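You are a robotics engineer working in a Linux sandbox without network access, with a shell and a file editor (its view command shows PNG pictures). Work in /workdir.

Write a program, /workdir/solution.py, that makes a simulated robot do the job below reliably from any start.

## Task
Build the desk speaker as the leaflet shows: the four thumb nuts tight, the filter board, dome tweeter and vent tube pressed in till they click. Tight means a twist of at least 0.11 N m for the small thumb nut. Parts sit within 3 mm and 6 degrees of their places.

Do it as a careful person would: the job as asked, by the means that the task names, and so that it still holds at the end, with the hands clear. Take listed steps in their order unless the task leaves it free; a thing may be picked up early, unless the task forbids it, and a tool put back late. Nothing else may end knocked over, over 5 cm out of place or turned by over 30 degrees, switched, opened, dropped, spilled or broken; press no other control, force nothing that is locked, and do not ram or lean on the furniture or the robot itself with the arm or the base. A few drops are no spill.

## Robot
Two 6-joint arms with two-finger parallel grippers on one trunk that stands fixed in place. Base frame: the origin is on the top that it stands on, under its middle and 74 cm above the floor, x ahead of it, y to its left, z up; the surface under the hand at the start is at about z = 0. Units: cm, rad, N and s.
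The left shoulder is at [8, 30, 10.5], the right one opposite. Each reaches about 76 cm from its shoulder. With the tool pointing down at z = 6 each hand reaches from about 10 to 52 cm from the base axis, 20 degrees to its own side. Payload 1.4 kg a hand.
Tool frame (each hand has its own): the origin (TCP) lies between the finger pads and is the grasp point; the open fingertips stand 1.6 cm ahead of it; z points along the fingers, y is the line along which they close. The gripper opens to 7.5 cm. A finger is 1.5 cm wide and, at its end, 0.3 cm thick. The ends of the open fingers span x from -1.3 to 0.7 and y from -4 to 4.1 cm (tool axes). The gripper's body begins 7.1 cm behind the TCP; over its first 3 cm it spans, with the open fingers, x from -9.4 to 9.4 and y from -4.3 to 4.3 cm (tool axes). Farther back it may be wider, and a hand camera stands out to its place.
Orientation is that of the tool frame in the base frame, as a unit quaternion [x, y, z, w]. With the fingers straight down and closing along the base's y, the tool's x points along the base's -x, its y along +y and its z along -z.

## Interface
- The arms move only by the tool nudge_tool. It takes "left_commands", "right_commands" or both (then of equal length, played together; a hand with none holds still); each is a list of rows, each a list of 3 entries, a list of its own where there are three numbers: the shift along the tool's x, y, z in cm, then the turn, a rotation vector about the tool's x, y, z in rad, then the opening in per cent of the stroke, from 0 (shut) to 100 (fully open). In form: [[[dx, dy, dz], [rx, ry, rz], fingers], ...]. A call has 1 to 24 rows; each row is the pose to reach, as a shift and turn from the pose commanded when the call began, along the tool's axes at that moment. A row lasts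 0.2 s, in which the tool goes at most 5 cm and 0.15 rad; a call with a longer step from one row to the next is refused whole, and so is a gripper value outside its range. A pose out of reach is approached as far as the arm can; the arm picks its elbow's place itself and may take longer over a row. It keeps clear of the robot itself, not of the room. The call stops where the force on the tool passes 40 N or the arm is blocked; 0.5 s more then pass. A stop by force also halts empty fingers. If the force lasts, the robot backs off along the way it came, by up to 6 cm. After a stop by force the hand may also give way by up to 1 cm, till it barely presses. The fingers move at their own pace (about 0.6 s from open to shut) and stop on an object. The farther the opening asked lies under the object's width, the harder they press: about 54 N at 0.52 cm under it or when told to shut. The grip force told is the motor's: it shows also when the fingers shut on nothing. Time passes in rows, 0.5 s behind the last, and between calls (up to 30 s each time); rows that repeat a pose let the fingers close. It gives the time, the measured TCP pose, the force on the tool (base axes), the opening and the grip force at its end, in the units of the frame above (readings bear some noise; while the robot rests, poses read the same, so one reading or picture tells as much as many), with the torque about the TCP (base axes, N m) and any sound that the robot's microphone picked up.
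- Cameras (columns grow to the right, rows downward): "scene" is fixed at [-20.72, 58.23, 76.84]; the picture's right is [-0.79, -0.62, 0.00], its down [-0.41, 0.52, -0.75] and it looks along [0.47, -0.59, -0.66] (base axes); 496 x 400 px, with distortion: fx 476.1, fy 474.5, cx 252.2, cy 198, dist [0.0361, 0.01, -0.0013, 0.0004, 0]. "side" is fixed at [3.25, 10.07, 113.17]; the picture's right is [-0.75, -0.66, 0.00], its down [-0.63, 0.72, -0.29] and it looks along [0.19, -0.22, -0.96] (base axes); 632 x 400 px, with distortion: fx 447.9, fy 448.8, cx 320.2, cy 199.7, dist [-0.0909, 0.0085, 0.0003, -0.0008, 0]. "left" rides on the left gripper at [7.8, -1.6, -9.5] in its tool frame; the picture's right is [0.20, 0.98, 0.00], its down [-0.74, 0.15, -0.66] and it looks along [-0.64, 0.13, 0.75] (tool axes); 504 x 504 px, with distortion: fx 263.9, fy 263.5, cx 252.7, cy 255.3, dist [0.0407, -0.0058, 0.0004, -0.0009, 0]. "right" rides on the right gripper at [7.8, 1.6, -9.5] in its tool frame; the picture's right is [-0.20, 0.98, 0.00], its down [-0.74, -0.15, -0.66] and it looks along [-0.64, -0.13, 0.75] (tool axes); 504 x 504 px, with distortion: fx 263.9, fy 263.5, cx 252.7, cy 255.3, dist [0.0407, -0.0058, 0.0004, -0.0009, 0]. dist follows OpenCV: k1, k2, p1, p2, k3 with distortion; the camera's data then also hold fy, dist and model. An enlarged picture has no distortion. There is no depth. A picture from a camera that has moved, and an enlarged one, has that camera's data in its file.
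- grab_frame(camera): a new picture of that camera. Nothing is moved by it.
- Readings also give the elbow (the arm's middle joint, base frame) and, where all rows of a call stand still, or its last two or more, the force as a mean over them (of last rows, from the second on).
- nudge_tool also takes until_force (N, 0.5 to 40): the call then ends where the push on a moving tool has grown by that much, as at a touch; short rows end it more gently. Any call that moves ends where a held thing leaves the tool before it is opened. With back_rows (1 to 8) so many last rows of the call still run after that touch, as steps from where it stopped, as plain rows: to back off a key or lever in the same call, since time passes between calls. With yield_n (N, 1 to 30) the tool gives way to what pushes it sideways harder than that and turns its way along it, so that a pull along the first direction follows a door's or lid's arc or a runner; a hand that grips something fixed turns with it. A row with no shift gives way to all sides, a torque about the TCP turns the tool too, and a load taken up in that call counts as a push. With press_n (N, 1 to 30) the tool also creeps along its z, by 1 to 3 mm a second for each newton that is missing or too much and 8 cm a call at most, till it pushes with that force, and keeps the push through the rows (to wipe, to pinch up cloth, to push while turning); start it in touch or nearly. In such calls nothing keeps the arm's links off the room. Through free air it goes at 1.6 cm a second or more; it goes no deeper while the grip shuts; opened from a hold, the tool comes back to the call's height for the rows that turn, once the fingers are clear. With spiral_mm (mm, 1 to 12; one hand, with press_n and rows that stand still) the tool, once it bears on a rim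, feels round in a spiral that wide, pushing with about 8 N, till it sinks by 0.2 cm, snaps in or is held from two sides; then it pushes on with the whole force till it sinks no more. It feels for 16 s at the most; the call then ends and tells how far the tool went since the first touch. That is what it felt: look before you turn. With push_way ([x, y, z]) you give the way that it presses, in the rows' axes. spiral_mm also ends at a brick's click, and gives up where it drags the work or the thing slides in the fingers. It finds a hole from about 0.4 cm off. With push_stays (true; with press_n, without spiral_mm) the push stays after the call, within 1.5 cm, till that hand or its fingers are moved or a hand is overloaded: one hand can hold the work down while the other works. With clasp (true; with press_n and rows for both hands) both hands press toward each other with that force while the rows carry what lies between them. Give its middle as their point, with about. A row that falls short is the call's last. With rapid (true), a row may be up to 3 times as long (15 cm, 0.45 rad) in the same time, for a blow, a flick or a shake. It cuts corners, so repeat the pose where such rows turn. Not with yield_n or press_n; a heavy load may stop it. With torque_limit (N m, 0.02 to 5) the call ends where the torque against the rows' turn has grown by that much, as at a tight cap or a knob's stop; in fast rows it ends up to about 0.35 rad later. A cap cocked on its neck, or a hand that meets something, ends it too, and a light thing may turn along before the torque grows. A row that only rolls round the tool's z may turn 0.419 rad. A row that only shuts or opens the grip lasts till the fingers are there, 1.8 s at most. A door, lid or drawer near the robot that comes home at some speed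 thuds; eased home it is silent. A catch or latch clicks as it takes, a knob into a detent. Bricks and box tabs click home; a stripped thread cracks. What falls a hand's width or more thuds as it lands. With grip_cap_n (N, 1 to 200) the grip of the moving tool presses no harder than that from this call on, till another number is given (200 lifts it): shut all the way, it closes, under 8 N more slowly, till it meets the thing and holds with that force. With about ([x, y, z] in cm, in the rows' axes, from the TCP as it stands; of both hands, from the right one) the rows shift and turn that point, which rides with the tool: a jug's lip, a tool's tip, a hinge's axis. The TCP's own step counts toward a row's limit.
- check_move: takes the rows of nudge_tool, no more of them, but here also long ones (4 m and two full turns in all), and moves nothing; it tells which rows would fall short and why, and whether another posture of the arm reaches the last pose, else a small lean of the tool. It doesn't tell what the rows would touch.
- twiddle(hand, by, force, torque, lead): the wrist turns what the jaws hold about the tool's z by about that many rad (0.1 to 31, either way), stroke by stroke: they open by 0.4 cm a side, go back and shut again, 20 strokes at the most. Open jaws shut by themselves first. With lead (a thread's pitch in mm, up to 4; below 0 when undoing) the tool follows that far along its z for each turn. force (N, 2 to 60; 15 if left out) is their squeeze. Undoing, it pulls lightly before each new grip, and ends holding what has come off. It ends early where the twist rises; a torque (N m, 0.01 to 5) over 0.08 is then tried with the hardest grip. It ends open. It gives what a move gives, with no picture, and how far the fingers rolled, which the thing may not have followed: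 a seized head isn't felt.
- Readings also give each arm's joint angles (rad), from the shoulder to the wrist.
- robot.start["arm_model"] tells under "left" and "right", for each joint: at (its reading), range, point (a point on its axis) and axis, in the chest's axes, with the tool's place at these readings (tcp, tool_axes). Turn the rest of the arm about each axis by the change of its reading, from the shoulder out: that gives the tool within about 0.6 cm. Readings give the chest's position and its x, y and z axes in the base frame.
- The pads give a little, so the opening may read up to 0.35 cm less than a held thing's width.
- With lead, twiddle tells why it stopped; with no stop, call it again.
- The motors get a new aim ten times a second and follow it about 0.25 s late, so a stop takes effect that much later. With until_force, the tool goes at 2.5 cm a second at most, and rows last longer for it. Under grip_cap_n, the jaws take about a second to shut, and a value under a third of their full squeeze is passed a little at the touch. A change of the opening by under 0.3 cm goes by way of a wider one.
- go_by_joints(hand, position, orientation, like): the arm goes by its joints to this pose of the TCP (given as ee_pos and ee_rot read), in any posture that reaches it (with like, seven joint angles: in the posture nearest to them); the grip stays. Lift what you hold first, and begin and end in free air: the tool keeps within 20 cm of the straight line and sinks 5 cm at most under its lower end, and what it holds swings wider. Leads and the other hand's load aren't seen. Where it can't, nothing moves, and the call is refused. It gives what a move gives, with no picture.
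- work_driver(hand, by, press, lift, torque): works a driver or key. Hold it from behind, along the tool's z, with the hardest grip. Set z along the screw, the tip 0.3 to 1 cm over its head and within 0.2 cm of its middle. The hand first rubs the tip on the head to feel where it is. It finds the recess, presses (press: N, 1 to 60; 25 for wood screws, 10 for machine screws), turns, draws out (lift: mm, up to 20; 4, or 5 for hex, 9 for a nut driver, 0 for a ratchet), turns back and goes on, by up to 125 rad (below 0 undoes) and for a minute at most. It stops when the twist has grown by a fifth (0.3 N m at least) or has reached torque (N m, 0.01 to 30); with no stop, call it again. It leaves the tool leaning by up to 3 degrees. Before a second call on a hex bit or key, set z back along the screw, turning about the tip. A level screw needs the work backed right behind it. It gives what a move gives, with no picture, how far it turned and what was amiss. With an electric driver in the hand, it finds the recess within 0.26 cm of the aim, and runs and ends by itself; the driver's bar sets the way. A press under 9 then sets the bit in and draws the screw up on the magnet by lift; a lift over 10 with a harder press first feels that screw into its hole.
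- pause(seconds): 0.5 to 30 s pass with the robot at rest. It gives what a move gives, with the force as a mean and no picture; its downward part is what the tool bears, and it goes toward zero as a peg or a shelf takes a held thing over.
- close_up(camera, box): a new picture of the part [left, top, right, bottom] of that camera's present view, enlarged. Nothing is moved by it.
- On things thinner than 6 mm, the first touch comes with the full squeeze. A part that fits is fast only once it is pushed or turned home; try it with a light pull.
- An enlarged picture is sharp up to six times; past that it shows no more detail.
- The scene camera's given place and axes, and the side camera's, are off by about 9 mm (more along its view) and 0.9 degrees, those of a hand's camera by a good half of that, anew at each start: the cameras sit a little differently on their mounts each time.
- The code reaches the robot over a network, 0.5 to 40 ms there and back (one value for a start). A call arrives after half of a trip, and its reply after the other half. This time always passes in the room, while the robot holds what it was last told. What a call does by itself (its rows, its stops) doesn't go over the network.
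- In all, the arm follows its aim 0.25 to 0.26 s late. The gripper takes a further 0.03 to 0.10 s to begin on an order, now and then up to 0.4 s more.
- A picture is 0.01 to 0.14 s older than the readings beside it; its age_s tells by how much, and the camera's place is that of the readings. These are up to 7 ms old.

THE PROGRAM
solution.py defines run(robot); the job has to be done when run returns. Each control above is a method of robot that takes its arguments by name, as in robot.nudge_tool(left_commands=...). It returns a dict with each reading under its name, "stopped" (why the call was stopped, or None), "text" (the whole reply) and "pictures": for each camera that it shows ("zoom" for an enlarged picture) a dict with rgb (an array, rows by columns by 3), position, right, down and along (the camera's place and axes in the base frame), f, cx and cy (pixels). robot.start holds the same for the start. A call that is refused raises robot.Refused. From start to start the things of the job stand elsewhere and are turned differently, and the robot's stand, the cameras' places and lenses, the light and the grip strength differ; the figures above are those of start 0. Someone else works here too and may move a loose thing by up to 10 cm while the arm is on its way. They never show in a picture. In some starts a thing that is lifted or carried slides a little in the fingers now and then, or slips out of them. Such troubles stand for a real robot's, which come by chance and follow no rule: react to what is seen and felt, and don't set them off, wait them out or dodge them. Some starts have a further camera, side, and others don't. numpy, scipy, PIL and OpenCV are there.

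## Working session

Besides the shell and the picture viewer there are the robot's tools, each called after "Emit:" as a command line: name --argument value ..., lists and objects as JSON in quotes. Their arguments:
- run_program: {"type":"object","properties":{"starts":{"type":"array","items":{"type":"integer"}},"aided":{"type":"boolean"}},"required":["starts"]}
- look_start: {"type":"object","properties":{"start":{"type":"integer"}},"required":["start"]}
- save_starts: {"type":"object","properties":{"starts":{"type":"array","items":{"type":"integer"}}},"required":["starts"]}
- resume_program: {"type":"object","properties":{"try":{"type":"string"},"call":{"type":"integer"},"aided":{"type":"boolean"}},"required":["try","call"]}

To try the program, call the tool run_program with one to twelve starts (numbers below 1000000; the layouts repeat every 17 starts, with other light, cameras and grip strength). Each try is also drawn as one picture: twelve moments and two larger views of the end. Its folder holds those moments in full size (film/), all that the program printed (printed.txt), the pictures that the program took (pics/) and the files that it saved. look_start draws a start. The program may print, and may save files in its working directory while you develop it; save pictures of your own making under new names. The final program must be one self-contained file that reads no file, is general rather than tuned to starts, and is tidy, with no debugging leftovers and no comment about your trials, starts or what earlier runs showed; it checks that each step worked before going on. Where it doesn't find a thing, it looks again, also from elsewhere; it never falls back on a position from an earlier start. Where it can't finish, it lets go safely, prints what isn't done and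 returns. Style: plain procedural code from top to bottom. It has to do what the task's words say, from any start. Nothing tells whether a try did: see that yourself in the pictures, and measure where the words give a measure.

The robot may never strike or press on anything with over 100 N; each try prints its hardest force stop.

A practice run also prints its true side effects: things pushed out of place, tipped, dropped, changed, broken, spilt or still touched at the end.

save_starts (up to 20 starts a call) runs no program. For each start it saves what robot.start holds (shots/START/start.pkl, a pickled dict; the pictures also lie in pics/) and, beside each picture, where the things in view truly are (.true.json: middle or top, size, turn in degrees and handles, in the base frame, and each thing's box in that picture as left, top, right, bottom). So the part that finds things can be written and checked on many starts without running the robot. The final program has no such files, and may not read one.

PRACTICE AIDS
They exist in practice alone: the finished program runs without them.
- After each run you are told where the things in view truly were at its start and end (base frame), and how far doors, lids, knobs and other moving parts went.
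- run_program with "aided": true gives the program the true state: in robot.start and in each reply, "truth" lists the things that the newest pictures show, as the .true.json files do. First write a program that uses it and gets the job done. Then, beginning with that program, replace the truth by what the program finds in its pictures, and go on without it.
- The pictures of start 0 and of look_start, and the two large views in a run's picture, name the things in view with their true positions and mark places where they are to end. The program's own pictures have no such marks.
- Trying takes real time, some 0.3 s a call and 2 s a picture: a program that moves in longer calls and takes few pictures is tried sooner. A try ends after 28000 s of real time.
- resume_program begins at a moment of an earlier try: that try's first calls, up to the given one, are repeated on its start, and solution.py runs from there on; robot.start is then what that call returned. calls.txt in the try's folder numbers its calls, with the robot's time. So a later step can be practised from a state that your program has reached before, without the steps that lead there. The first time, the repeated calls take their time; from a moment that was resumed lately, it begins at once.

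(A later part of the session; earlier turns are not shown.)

```bash
cd /workdir; cat src/6move.py src/7survey.py
```

```text
# ---------------------------------------------------------------- moving without hitting anything

STROKE = 7.5
SHAKE = np.array([0.014, 0.02, -0.018, 0.018, 0.014, 0.014])
# How far the tool sweeps, in cm, for one rad of each joint.
SWEEP = np.array([45, 45, 35, 22, 18, 12])
# Lift of the forearm and fold of the arm, in rad, that a path may take to get over things.
DETOURS = [(0, 0), (0.1, 0.06), (0.2, 0.12), (0.1, 0.3), (0.35, 0.2), (0.25, 0.45), (0.55, 0.35), (0.4, 0.7), (0.75, 0.6)]


def call(name, **arguments):
    reply = getattr(W["robot"], name)(**arguments)
    if "left_ee_pos" in reply:
        read_arms(reply)
    W["clicks"] += any(line.startswith("heard") and "snap" in line for line in reply["text"].split("\n"))
    note_call(name, arguments, reply)  #DEV
    return reply


def hand_points(hand, gap):
    """Points on the fingers, the gripper's body and its camera, each with the room that it needs."""
    points, sections = [], np.array(FINGER)
    for z in (1.6, 1.1, 0.5, -0.2, -0.9, -1.8, -2.8, -3.9, -5.1, -6.6):
        back, inner, outer = (np.interp(-z, -sections[:, 0], column) for column in sections.T[1:])
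        points += [(x, k * (gap / 2 + y), z, 0.17 - 0.06 * z) for x in np.linspace(0.68, back, 2 + int(0.7 - back))
                   for y in (inner, outer) for k in SIDES]
    points += [(x, y, z, 0.8) for x in np.linspace(-9.4, 5, 8) for y in (-4.2, -1.4, 1.4, 4.2) for z in (-7.1, -12) if x < 0 or abs(y) < 2 or z < -8]
    housing = apply(camera_mount(hand), [(x, y, z) for x in (-2.2, 0, 2.2) for y in (-2.2, 0, 2.2) for z in (0, -2.5)])
    return np.vstack([points, np.c_[housing, np.full(len(housing), 0.8)]])


def edge_points(body, T, room):
    """Points along the edges of a body, thinned out, each with the room that it needs."""
    a, b = body["points"][body["ends"][:, 0]], body["points"][body["ends"][:, 1]]
    points = np.vstack([a + (b - a) * share for share in np.linspace(0, 1, 16)])
    points = points[np.unique(np.round(points / min(1.5, body["radius"] / 3)), axis=0, return_index=True)[1]]
    return np.c_[apply(T, points), np.full(len(points), room)]


def arm_points(frames):
    """Balls along the upper arm, the forearm and the wrist."""
    balls = [(2, (0, 0, 15)), (3, (0, 0, 0)), (3, (4, 0, 6)), (3, (14, 0, 6)), (4, (0, 0, 0)), (5, (0, 0, 0)), (6, (0, 0, -4))]
    return np.array([(*apply(frames[k], point), 5.0) for k, point in balls])


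def obstacles(hand, skip=None, arms=True):
    """What a hand has to keep clear of; without arms, the other arm is taken to be out of the way."""
    other = HANDS[hand == "left"]
    bodies = [(MAST, np.eye(4)), limbs(hand)[0]] + (limbs(other) + [(W[other]["shape"], where(W[other]))] if arms else limbs(other)[:1])
    return bodies + [(thing["shape"], where(thing)) for thing in known() if thing is not skip and thing is not W[hand]["load"]]


def on_grid(field, points):
    cell = np.clip(np.round(points[:, :2] - CELLS[0, :2]).astype(int), 0, (len(GRID_X) - 1, len(GRID_Y) - 1))
    return field.reshape(len(GRID_X), -1)[cell[:, 0], cell[:, 1]]


def distances(points, bodies, limit=7.0):
    """From each point to the nearest body or tall obstacle."""
    nearest = np.minimum(limit, np.maximum(on_grid(W["to tall"], points), points[:, 2] - on_grid(W["tall"], points)))
    for body, T in bodies:
        local = (points[:, :3] - T[:3, 3]) @ T[:3, :3]
        near = np.nonzero(np.linalg.norm(local - body["middle"], axis=1) < body["radius"] + limit)[0]
        if len(near):
            d = local[near].astype(np.float32) @ body["planes"][:, :3].T + np.where(body["lids"], -1e3, body["planes"][:, 3])
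            d = np.maximum.reduceat(d, body["starts"], axis=1)
            for h in np.nonzero(body["hole"])[0]:
                d[:, :h] = np.maximum(d[:, :h], -d[:, h:h + 1])
            nearest[near] = np.minimum(nearest[near], d[:, ~body["hole"]].min(1))
    return nearest


def clearance(hand, qs, points, bodies, tools=None, floors=0.0):
    """For each posture, how much more room than it needs the arm has; points ride with the tool."""
    chains = [chain(hand, q + W["x"][W[hand]["states"][OFFSET]]) for q in qs]
    tools = [frames[-1] for frames in chains] if tools is None else tools
    riding = np.vstack([np.c_[apply(T, points[:, :3]), points[:, 3]] for T in tools])
    balls = np.vstack([arm_points(frames) for frames in chains])
    rooms = [(distances(p, bodies, limit) - p[:, 3]).reshape(len(qs), -1).min(1) for p, limit in ((riding, 3.0), (balls, 7.0))]
    return np.min(rooms + [(p[:, 2] - p[:, 3]).reshape(len(qs), -1).min(1) - floors for p in (riding, balls)], 0)


def riding_points(hand):
    arm = W[hand]
    points = hand_points(hand, max(arm["gap"], arm["opening"]))
    return np.vstack([points, edge_points(arm["load"]["shape"], relative(arm, arm["load"])[0], 0.2)]) if arm["load"] else points


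def filled(corners):
    """Joint readings, close together, along straight legs from corner to corner."""
    return np.vstack([np.linspace(a, b, 2 + int(np.abs(b - a) @ SWEEP / 2.5)) for a, b in zip(corners, corners[1:])])


def is_free(trip, *corners):
    """Whether a path keeps its distance from everything; less is asked near the trip's ends."""
    path = filled(corners)
    apart = np.abs(path[:, None] - trip["ends"]) @ SWEEP
    needed, floors = np.minimum(1.0, (trip["rooms"] + 0.12 * apart).min(1)), np.minimum(4.0, (trip["lows"] + 0.15 * apart).min(1))
    return all(np.all(clearance(trip["hand"], path[k::4], trip["points"], trip["bodies"], None, floors[k::4]) >= needed[k::4])
               for k in (2, 0, 1, 3) if k < len(path))


def explore(trip):
    """Grows trees of free legs from both ends of a trip until they meet. Returns the corners, or None."""
    trees, rng = [[[q]] for q in trip["ends"]], W["rng"]
    for n in range(900):
        own, other = trees[n % 2], trees[1 - n % 2]
        target = posture(trip["hand"], *rng.uniform((-2.2, 16, 8, -0.2, -1.9), (2.2, 44, 34, 0.9, 1.9)))
        if n % 3:
            target = own[rng.integers(len(own))][-1] + rng.normal(0, 5 / SWEEP)
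        near = min(own, key=lambda way: np.abs(way[-1] - target) @ SWEEP)
        q = np.clip(near[-1] + (target - near[-1]) * min(1, 30 / (np.abs(target - near[-1]) @ SWEEP)), *trip["limits"])
        if (chain(trip["hand"], q)[-1, 2, 2] < -0.2 or n % 3) and is_free(trip, near[-1], q):
            own.append(near + [q])
            across = min(other, key=lambda way: np.abs(way[-1] - q) @ SWEEP)
            if is_free(trip, q, across[-1]):
                return (own[-1] + across[::-1])[::1 - 2 * (n % 2)]
    return None


def route(hand, goal):
    """A clear path of joint readings from where the arm is to a goal, or None."""
    ends, points, bodies = np.array([W[hand]["q"], goal]), riding_points(hand), obstacles(hand)
    trip = dict(hand=hand, ends=ends, points=points, bodies=bodies, rooms=np.minimum(1.0, clearance(hand, ends, points, bodies)) - 0.15,
                lows=[max(0, apply(where(dict(hand=hand, q=q)), points[:, :3])[:, 2].min() - 2.5) for q in ends], limits=(LOW + 0.07, HIGH - 0.07))
    detours = [np.array([0, -fold, fold - lift, lift * 0.8, 0, 0]) for lift, fold in DETOURS]
    for pair in [(d, d) for d in detours] + [pair for d in detours[2:] for pair in ((d, detours[0]), (detours[0], d))]:
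        corners = [ends[0], *np.clip(ends + pair, *trip["limits"]), goal]
        if is_free(trip, *corners):
            return filled(corners)
    corners = explore(trip)
    note("explore", corners and len(corners))  #DEV
    if corners is None:
        return None
    kept = [0]
    while kept[-1] < len(corners) - 1:
        kept.append(next(k for k in range(len(corners) - 1, kept[-1], -1) if k == kept[-1] + 1 or is_free(trip, corners[kept[-1]], corners[k])))
    return filled([corners[k] for k in kept])


def between(A, B, count):
    way = untwist(inv(A) @ B)
    return [A @ twist(way * (k + 1) / count) for k in range(count)]


def nudge(hand, poses, openings=None, **options):
    """Commands the tool, as the arm reads it, through these poses, and keeps track of where the command has got to."""
    arm, steps, fingers, scale = W[hand], [], [], 3 if "rapid" in options else 1
    for before, T, opening in zip([arm["aimed"]] + poses, poses, openings or [arm["opening"]] * len(poses)):
        way = untwist(inv(before) @ T) / scale
        steps += between(before, T, 1 + int(max(np.linalg.norm(way[:3]) / 4.8, np.linalg.norm(way[3:]) / 0.145)))
        fingers += [min(100.0, 100 * opening / STROKE)] * (len(steps) - len(fingers))
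        arm["opening"] = opening
    for first in range(0, len(steps), 24):
        start, part = arm["aimed"], steps[first:first + 24]
        rows = [[row[:3].tolist(), row[3:].tolist(), f] for row, f in zip((untwist(inv(start) @ T) for T in part), fingers[first:])]
        reply = call("nudge_tool", **{hand + "_commands": rows}, **options)
        here, arm["aimed"] = chain(hand, arm["q"])[-1], part[-1]
        reply["whole"] = not reply["stopped"] and "out of reach" not in reply["text"]
        if "row's line" in reply["text"]:
            passed = [start] + [T for a, b in zip([start] + part, part) for T in between(a, b, 12)]
            arm["aimed"] = min(passed, key=lambda T: np.linalg.norm(T[:3, 3] - here[:3, 3]))
        elif not reply["whole"]:
            arm["aimed"] = here
        if not reply["whole"]:
            break
    return reply


def follow(hand, path):
    """Runs along a path, easing in and out. False if the arm was stopped."""
    tools = [chain(hand, q)[-1] for q in path]
    pace = (3.4, 0.11) if W[hand]["load"] else (4.2, 0.125)
    steps = [untwist(inv(a) @ b) for a, b in zip(tools, tools[1:])]
    marks = np.r_[0, np.cumsum([max(np.linalg.norm(s[:3]) / pace[0], np.linalg.norm(s[3:]) / pace[1], 1e-6) for s in steps])]
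    for part in np.array_split(np.linspace(0, marks[-1], 601), 1 + int(marks[-1] / 21.5)):
        count = 3 + int(part[-1] - part[0])
        speed = np.minimum(1, np.minimum(np.arange(count) + 1, count - np.arange(count)) / 2)
        along = part[0] + (part[-1] - part[0]) * np.cumsum(speed) / speed.sum()
        qs = np.array([np.interp(along, marks, column) for column in path.T]).T
        if not nudge(hand, [chain(hand, q)[-1] for q in qs])["whole"]:
            return False
    return True


def travel(hand, goal):
    """Takes the arm through free air to these joint readings."""
    if joint_room(goal) < 0:
        return False
    for _ in range(2):
        path = route(hand, goal)
        note("travel", hand, goal, "no route" if path is None else len(path))  #DEV
        if path is None:
            return False
        if follow(hand, path):
            return True
    return False


def as_read(hand, T):
    return chain(hand, readings_for(hand, T))[-1]


def line(hand, T, step, most=24):
    """Poses on the straight way to where the tool really is at T, so many cm apart."""
    start, end = W[hand]["aimed"], as_read(hand, T)
    way = untwist(inv(start) @ end)
    return between(start, end, min(most, 1 + int(max(np.linalg.norm(way[:3]) / step, np.linalg.norm(way[3:]) / 0.06))))


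def shift(hand, T, step=1.2, **options):
    return nudge(hand, line(hand, T, step), **options)


def land(hand, T, step=1.2):
    """Goes to a pose in free air and shakes off the joints' friction there; what is left over is the arm's sag."""
    q = readings_for(hand, T)
    nudge(hand, line(hand, T, step, 14) + [chain(hand, q + SHAKE * share)[-1] for share in (1, -0.9, 0.75, -0.6, 0.45, -0.3, 0.15, 0)])
    W[hand]["aimed"] = chain(hand, W[hand]["q"])[-1]


def rise(hand, height, step=1.2):
    """Lifts the tool straight up, as far as the arm's reach allows."""
    T = where(W[hand])
    while height > 0.3 and joint_room(readings_for(hand, at(0, 0, height) @ T)) < 0:
        height -= 0.3
    return shift(hand, at(0, 0, height) @ T, step)


def set_fingers(hand, opening, **options):
    W[hand]["opening"] = min(opening, STROKE)
    return nudge(hand, [W[hand]["aimed"]] * 2, **options)


def posture(hand, turn, reach, height, tilt, roll=0.0):
    """Joint readings for the tool at a turn about the shoulder, a reach from it and a height, tilted outward."""
    T = at(*BASE[hand][:2], 0, turn) @ pose(ry(-tilt) @ rz(roll) @ DOWN, (reach, 0, height))
    return joint_angles(hand, T) - W["x"][W[hand]["states"][OFFSET]]


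def park(hand):
    """Lifts an arm out of the other's way."""
    outward = 1 if hand == "left" else -1
    for turn, reach in ((0.7, 30), (0.35, 30), (0, 30), (0, 36), (-0.2, 36), (-0.5, 36)):
        q = posture(hand, outward * turn, reach, 26, 0.6)
        if clearance(hand, [q], riding_points(hand), obstacles(hand))[0] > 1.5 and travel(hand, q):
            return


def use(hand):
    """Clears the way for a hand."""
    if W["working"] not in (None, hand):
        park(W["working"])
    W["working"] = hand
# ---------------------------------------------------------------- getting to know the arms and the bench

# Reach, height, tilt and roll of the tool when its camera scans the bench.
LOOKOUTS = [(30, 22, 0.4, 0), (24, 15, 0.05, 0), (36, 24, 0.5, 0), (46, 21, 0.55, 0), (17, 14, 0, 0)]
LOOKOUTS += [(reach, height, tilt, k * roll) for reach, height, tilt, roll in ((30, 15, 0.08, 1.9), (40, 18, 0.25, 1.3), (32, 20, 0.3, 0.9)) for k in SIDES]


def lookouts(hand, worth, points, done):
    """Clear postures for looking, best first by the worth of the points that come into view."""
    lens, found = dict(focal=264.0, centre=252.0), []
    for turn in np.arange(-1.8, 1.81, 0.3):
        for lookout in LOOKOUTS:
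            q = posture(hand, turn, *lookout)
            if joint_room(q) > 0.03 and all(np.abs(q - other).max() > 0.5 for other in done):
                seen = apply(inv(where(dict(W["cameras"][hand], on=dict(hand=hand, q=q)))), points)
                u, v = project(lens, seen).T
                shown = (seen[:, 2] > 5) & (u > 20) & (u < 484) & (v > 20) & (v < np.interp(np.abs(u - 270), (60, 110, 190), (330, 250, 310)))
                gain = worth[shown] @ np.interp(264 / np.linalg.norm(seen[shown], axis=1), (2.5, 6), (0, 1))
                found.append((gain / (1 + 0.08 * np.abs(q - W[hand]["q"]).sum()), q))
    body, bodies = riding_points(hand), obstacles(hand, arms=False)
    for gain, q in sorted(found, key=lambda entry: -entry[0]):
        under = apply(chain(hand, q)[-1], body[:, :3])
        if on_grid(W["sighted"] | (np.abs(CELLS[:, 1]) < 36) & (CELLS[:, 0] < 45), under).mean() > 0.6 and clearance(hand, [q], body, bodies)[0] > 1.8:
            yield gain, q


def scan(hand, worth, points, done):
    """Goes to the best lookout that can be reached and takes in what is seen from there."""
    use(hand)
    for gain, q in islice(lookouts(hand, worth, points, done), 12):
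        if gain > 0.5 and travel(hand, q):
            note("scan", hand, gain)  #DEV
            done.append(q)
            observe(snap(hand))
            return True
    return False


def find_fingers(hand):
    """Learns how the camera sits on its mount from the fingers in its picture."""
    for opening in (7.4, 2.5):
        set_fingers(hand, opening)
        tips = [(x, y * (opening / 2 + 1.5), z) for x, z in ((0.7, 3), (0.7, -4), (-4, -3)) for y in SIDES]
        sight(snap(hand, apply(where(W[hand]), tips)), W[hand], 0.3)


def overlook():
    """Checks the big things with the fixed cameras."""
    for name in W["cameras"]:
        if name not in HANDS:
            observe(snap(name), LANDMARKS)


def calibrate():
    """Finds the big things, and learns each arm's faults by looking at them from several postures."""
    overlook()
    for hand in HANDS:
        view = snap(hand)
        note_bench(view, unexplained(view))
    for hand in HANDS:
        travel(hand, posture(hand, 0, 28, 14, 0.05))
        land(hand, where(W[hand]))
        find_fingers(hand)
        park(hand)
    for hand in HANDS:
        done = []
        for _ in range(3):
            marks = [thing for thing in known("loose") if thing["kind"] in LANDMARKS]
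            points = np.vstack([around(thing, 0) for thing in marks] or [CELLS[::50]])
            scan(hand, np.ones(len(points)), points, done)
    use(None)
    overlook()


def survey(wanted, scans=16):
    """Scans the bench where it has been seen least, until wanted() holds."""
    apart = np.array([np.linalg.norm(CELLS - BASE[hand], axis=1) for hand in HANDS])
    done = {hand: [] for hand in HANDS}
    for _ in range(scans):
        if wanted():
            break
        near_mat = cv2.dilate(W["bare"].reshape(len(GRID_X), -1).astype(np.uint8), np.ones((7, 7))).ravel() > 0
        worth = W["unseen"] * (apart.min(0) < 80) * (apart.min(0) > 14) * np.where(near_mat, 1, 0.25 * ~W["sighted"]) * (W["to tall"].ravel() > 0)
        offers = [(gain * (1.3 if hand == W["working"] else 1), hand) for hand in HANDS
                  for gain, _ in islice(lookouts(hand, 5 * worth[::5], CELLS[::5], done[hand]), 1)]
        if not offers or not scan(max(offers)[1], 5 * worth[::5], CELLS[::5], done[max(offers)[1]]):
            break
    return wanted()
```

```bash
cd /workdir; cat src/8plan.py src/9hold.py
```

```text
# ---------------------------------------------------------------- choosing a hand and a grip

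# Grips on an upright part: x, y and height of the fingertips, turn of the closing line from the part's y, width, opening.
GRIPS = {
    "board": [(0, 0.105, 1.2, 0, 4.79, 6.0), (0, 1.1, 1.2, np.pi / 2, 2.8, 3.9), (0, -1.6, 1.2, np.pi / 2, 2.78, 3.9)],
    "ring": [(0, 0, 0.7, 0, 5.4, 6.6)],
    "brace": [(0, 0, 4.0, np.pi / 2, 0.9, 2.4)],
    "dowel": [(0, 0, 2.0, 0, 0.78, 2.4)],
    "baffle": [(1.93, 1.63, 0.1, 1.816, 5.75, 6.9), (2.0, -2.08, 0.1, 1.266, 6.15, 7.3), (6.2, -0.45, 0.1, 0, 3.3, 4.4),
               (-4.6, 5.52, 0.1, 0, 3.06, 4.4), (-4.6, -5.52, 0.1, 0, 3.06, 4.4)],
    "driver": [(0, 0, 3.9, 0, 2.24, 3.4)],
    "nut": [(0, 0, 0.45, 0, 1.77, 3.0)],
    "tube": [(0, 0, 3.85, 0, 4.0, 5.2)],
    "tweeter": [(0, 0, 2.05, 0, 5.2, 6.4)],
}
TILTS = np.radians([0, 8, 16, 24, 32, 40, 48, 56, 64, -8, -16, -24, -32])
TURNS = 24


def grip_pose(grip, tilt, turn):
    """The tool's pose in the part's frame; it is tilted about its closing line, the camera's side down."""
    x, y, z, yaw = grip[:4]
    edge = np.clip(0.75 * tilt, -0.3, 0.55)
    z += max((0.68 - edge) * np.sin(tilt), (-0.4 - edge) * np.sin(tilt))
    return at(x, y, z, yaw + turn * 2 * np.pi / TURNS) @ pose(ry(-tilt) @ DOWN) @ at(-edge, 0, -1.6)


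def grips_of(kind):
    """All ways to hold a part, as (grip, tilt, turn)."""
    turns = range(TURNS) if kind == "driver" or not SYMMETRY[kind] else (0, TURNS // 2)
    return [(grip, tilt, turn) for grip in GRIPS[kind] for tilt in TILTS for turn in turns]


def rough_readings(hand, T):
    return joint_angles(hand, T) - W["x"][W[hand]["states"][OFFSET]]


def strain(hand, tools):
    """How awkward it is for an arm to take these poses; None where it can't."""
    total = 0
    for T in tools:
        q = rough_readings(hand, T)
        if joint_room(q) < 0.035:
            return None
        rooms = np.minimum(q - LOW, HIGH - q)
        total += np.sum(0.03 / rooms) + 0.15 * abs(q[5]) + 0.3 * abs(q[4] - np.pi / 2)
    return total / len(tools)


def backed(thing, T):
    """The tool drawn back from a grip until the fingertips are well above the thing."""
    rise = apply(where(thing), thing["shape"]["points"])[:, 2].max() + 1.5 - apply(T, (0, 0, 1.6))[2]
    return at(0, 0, 0.5 * rise) @ T @ at(0, 0, 0.5 * rise / T[2, 2])


def is_clear(hand, tools, opening, bodies):
    return clearance(hand, [rough_readings(hand, T) for T in tools], hand_points(hand, opening), bodies, tools).min() > 0


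def hidden(hand, tool, body, T, bodies):
    """The share of a body that a hand's camera can't see from a pose of the tool."""
    back = inv(tool @ camera_mount(hand))
    points = apply(back, edge_points(body, T, 0)[:, :3])
    return np.mean(cast([(other, back @ B) for other, B in bodies], points / points[:, 2:])[0] < points[:, 2] - 0.5)


def distaste(thing, hand, grip, turn):
    """What speaks against a grip from the ones that have failed on this thing."""
    return sum(0.4 + (way[0] == grip) * max(0, np.cos((way[2] - turn) * 2 * np.pi / TURNS)) ** 4 for who, way in thing["failed"] if who == hand)


def choose(thing, start, goal, height):
    """The easiest way for one hand to take a thing from a pose and lower it from a height to a goal, or None."""
    kind, offers, checked, best = thing["kind"], [], {}, None
    there = dict(thing, on=None, T=start @ inv(twist(W["x"][thing["slot"]])))
    step = TURNS // SYMMETRY[kind] if SYMMETRY[kind] else 1
    for hand in HANDS:
        ends = {}
        for way in grips_of(kind):
            G = grip_pose(*way)
            if (start @ G)[2, 2] < -0.3:
                ends[way, 0] = [start @ G, backed(there, start @ G)]
            if (goal @ G)[2, 2] < -0.3:
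                ends[way, 1] = [goal @ G, at(0, 0, height) @ goal @ G]
        costs = {key: strain(hand, tools) for key, tools in ends.items()}
        for ((grip, tilt, turn), end), cost in costs.items():
            for other in range(turn % step, TURNS, step) if end == 0 and cost is not None else ():
                keys = ((grip, tilt, turn), 0), ((grip, tilt, other), 1)
                if costs.get(keys[1]) is not None:
                    total = cost + costs[keys[1]] + 1.5 * abs(tilt) + 0.4 * GRIPS[kind].index(grip) + 0.2 * (hand != W["working"])
                    offers.append((total + distaste(thing, hand, grip, turn), hand, [(key, ends[key]) for key in keys]))
    around_it = {hand: obstacles(hand, thing, arms=False) for hand in HANDS}
    for total, hand, legs in sorted(offers, key=lambda offer: offer[0]):
        if best and total >= best["cost"]:
            break
        for key, (low, high) in legs:
            (grip, _, _), end = key
            if (hand, key) not in checked:
                tools = [low @ twist(untwist(inv(low) @ high) * share) for share in (0, 0.25, 0.6, 1)]
                clear = is_clear(hand, tools, grip[5] - 0.4 * end, around_it[hand] + [(thing["shape"], start)] * (1 - end))
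                checked[hand, key] = np.inf if not clear else 0 if end else 3 * hidden(hand, high, thing["shape"], start, around_it[hand])
            total += checked[hand, key]
            if total == np.inf:
                break
        if total < (best["cost"] if best else np.inf):
            G = grip_pose(*legs[0][0][0])
            best = dict(hand=hand, grip=G, width=grip[4], opening=grip[5], goal=legs[1][1][0] @ inv(G), cost=total, way=legs[0][0][0])
    return best


def free_spots(thing):
    """Bare places on the mat with room for a thing, the handiest first."""
    radius = np.linalg.norm(thing["shape"]["points"][:, :2], axis=1).max()
    radius = 7.5 if thing["kind"] == "baffle" else radius
    bare = cv2.morphologyEx(W["bare"].reshape(len(GRID_X), -1).astype(np.uint8), cv2.MORPH_CLOSE, np.ones((9, 9)))
    cells = CELLS[(cv2.distanceTransform(bare, cv2.DIST_L2, 5).ravel() > radius + 1) & np.all(CELLS[:, :2] % 3 == 0, 1)]
    room = distances(cells + (0, 0, 0.5), obstacles("left", thing, arms=False), radius + 5) - radius
    reach = np.array([np.linalg.norm(cells[:, :2] - BASE[hand][:2], axis=1) for hand in HANDS])
    own, far = (np.argmin([np.linalg.norm(where(t)[:3, 3] - BASE[hand]) for hand in HANDS]) for t in (thing, one("cabinet")))
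    cost = np.maximum(np.abs(reach[own] - 32), 6) + np.maximum(np.abs(reach[far] - 32), 6) - 2 * room + 2 * np.maximum(18 - cells[:, 0], 0)
    return cells[room > 2][np.argsort(cost[room > 2])]


def has_room(thing, T, bodies):
    return distances(edge_points(thing["shape"], T, 0), bodies).min() > 1.2


def plan(thing, goal, height):
    """The next move toward a goal: straight there, or to a free spot from which the goal can be reached."""
    start = where(thing)
    way = choose(thing, start, goal, height)
    if way:
        return dict(way, final=True)
    yaws = np.arange(0, 2 * np.pi, np.pi / 6) if thing["kind"] in ("baffle", "board", "brace") else [0]
    bodies = obstacles("left", thing, arms=False)
    stops = (at(x, y, 0, yaw) for x, y, _ in free_spots(thing)[:40] for yaw in yaws)
    for stop in islice((T for T in stops if has_room(thing, T, bodies)), 60):
        way = choose(thing, start, stop, 3)
        if way and choose(thing, stop, goal, height):
            return dict(way, final=False)
    return None
# ---------------------------------------------------------------- taking, carrying and putting down

def look(hand, thing, margin=1.0, shifts=(0,)):
    return sight(snap(hand, around(thing, margin)), thing, 0.4, shifts)


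def find_again(hand, thing):
    """Looks round for a thing that isn't where it was: first from here, then from elsewhere."""
    if thing["state"] != "missing":
        lose(thing)
    observe(snap(hand))
    return survey(lambda: thing["state"] != "missing")


def settle(hand, T, point, near, tries=3):
    """Lands the tool at a pose, and again while a point that rides with it is farther off than that."""
    for _ in range(tries):
        land(hand, T)
        error = apply(T, point) - apply(where(W[hand]), point)
        note("settle", error, np.degrees(untwist(inv(where(W[hand])) @ T)[3:]))  #DEV
        if np.linalg.norm(error * (1, 1, 0.7)) < near:
            break


def take(thing, way):
    """Picks a thing up in the planned way. False if it has moved or the grip failed."""
    hand, arm = way["hand"], W[way["hand"]]
    use(hand)
    arm["opening"], expected = way["opening"], where(thing)
    if not travel(hand, readings_for(hand, backed(thing, where(thing) @ way["grip"]))):
        thing["failed"].append((hand, way["way"]))
        return False
    seen = look(hand, thing, 2.0, (0.15, 0.8))
    if not seen:
        thing["failed"].append((hand, way["way"]))
        if seen is False or len(thing["failed"]) % 2 == 0:
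            find_again(hand, thing)
        return False
    change = untwist(inv(expected) @ where(thing))
    if np.linalg.norm(change[:3]) > 2 or np.linalg.norm(change[3:]) > 0.15:
        return False
    if np.linalg.norm(change[:3]) > 0.5:
        shift(hand, backed(thing, where(thing) @ way["grip"]))
    land(hand, at(0, 0, 0.4) @ where(thing) @ way["grip"])
    if way["width"] < 2 or thing["kind"] == "baffle":
        look(hand, thing, margin=0.5)
    settle(hand, where(thing) @ way["grip"], (0, 0, 1.2), 0.1)
    gap = set_fingers(hand, 0)[hand + "_finger_gap"]
    if not -0.45 < gap - way["width"] < 0.2:
        set_fingers(hand, way["opening"])
        shift(hand, backed(thing, where(thing) @ way["grip"]))
        loosen(thing, resting(where(thing), 0.5, 0.1, 0.1, 0.01))
        thing["failed"].append((hand, way["way"]))
        return False
    hold(hand, thing, way)
    rise(hand, 4, 1.0)
    return check_load(hand)


def hold(hand, thing, way):
    """Notes that the fingers have closed on a thing, which centres it between them and squares it to them."""
    arm = W[hand]
    off = untwist(relative(arm, thing)[0] @ way["grip"]) * (1, 0, 1, 0, 1, 0)
    A = adjoint(way["grip"])
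    put(thing, arm, twist(off) @ inv(way["grip"]), A @ np.diag(np.square([0.08, 0.03, 0.08, 0.015, 0.03, 0.02])) @ A.T + 1e-6 * np.eye(6))
    thing.update(state="held", way=way)
    thing.pop("share", None)
    arm["load"] = thing


def check_load(hand, view=None):
    """Sees how the load sits in the fingers, where it may have slid. False if it is gone."""
    arm, thing = W[hand], W[hand]["load"]
    if arm["gap"] < thing["way"]["width"] - 0.55:
        note("dropped", thing["kind"])  #DEV
        arm["load"] = None
        put(thing, None, where(thing), [1] * 6)
        lose(thing)
        return False
    view, A = view or snap(hand, around(thing, 0.8)), adjoint(inv(relative(arm, thing)[0]) @ at(0, 0, 1.2))
    creep, slide = (A @ np.diag(np.square([x, 0.01, x, 0.004, turn, 0.004])) @ A.T for x, turn in ((0.025, 0.008), (0.3, 0.12)))
    loosen(thing, creep)
    others, (T, _, cov) = scene_of(view, thing), relative(view["camera"], thing)
    fit = best_fit(view, thing, others, T, cov, 0.4, 30)
    if fit[0] < 0.85 * thing.get("share", 1):
        other = best_fit(view, thing, others, T, cov + slide, 0.5, 16)
        if other[0] > max(0.38, fit[0] + 0.12):
            note("SLID", thing["kind"], untwist(inv(T) @ other[1]))  #DEV
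            loosen(thing, slide)
            fit = other
    if fit[0] > 0.27:
        accept(view, thing, fit, others)
    thing.setdefault("share", max(0.5, fit[0]))
    return True


def tool_for(hand, T):
    """The tool's pose that brings its load to a pose."""
    return T @ inv(relative(W[hand], W[hand]["load"])[0])


def let_go(hand, on, T, spread, state, height):
    """Opens the fingers, notes where the load now is and lifts the hand off it."""
    thing = W[hand]["load"]
    set_fingers(hand, thing["way"]["opening"] - 0.4)
    put(thing, on, T, spread)
    thing["state"], W[hand]["load"] = state, None
    rise(hand, height)


def set_down(hand, goal):
    """Stands the load on the mat."""
    thing = W[hand]["load"]
    if not travel(hand, readings_for(hand, tool_for(hand, at(0, 0, 3) @ goal))) or not check_load(hand):
        return False
    land(hand, tool_for(hand, at(0, 0, 0.6) @ goal))
    shift(hand, tool_for(hand, at(0, 0, -0.4) @ goal), 0.25)
    shift(hand, where(W[hand]))
    T = upright(where(thing), 0)
    let_go(hand, None, T, resting(T, 0.25, 0.05), "loose", 4)
    return True


def put_away(hand):
    """Stands a load that couldn't be fitted on a free spot, so that it can be taken another way."""
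    thing, bodies = W[hand]["load"], obstacles(hand)
    thing["failed"].append((hand, thing["way"]["way"]))
    stops = (at(x, y, 0, yaw) for x, y, _ in free_spots(thing)[:150] for yaw in np.arange(0, 2 * np.pi, np.pi / 4))
    for stop in stops:
        tools = [tool_for(hand, at(0, 0, z) @ stop) for z in (0, 3)]
        if strain(hand, tools) and is_clear(hand, tools, thing["way"]["opening"], bodies) and has_room(thing, stop, bodies):
            return set_down(hand, stop) or not W[hand]["load"]
    return False
```

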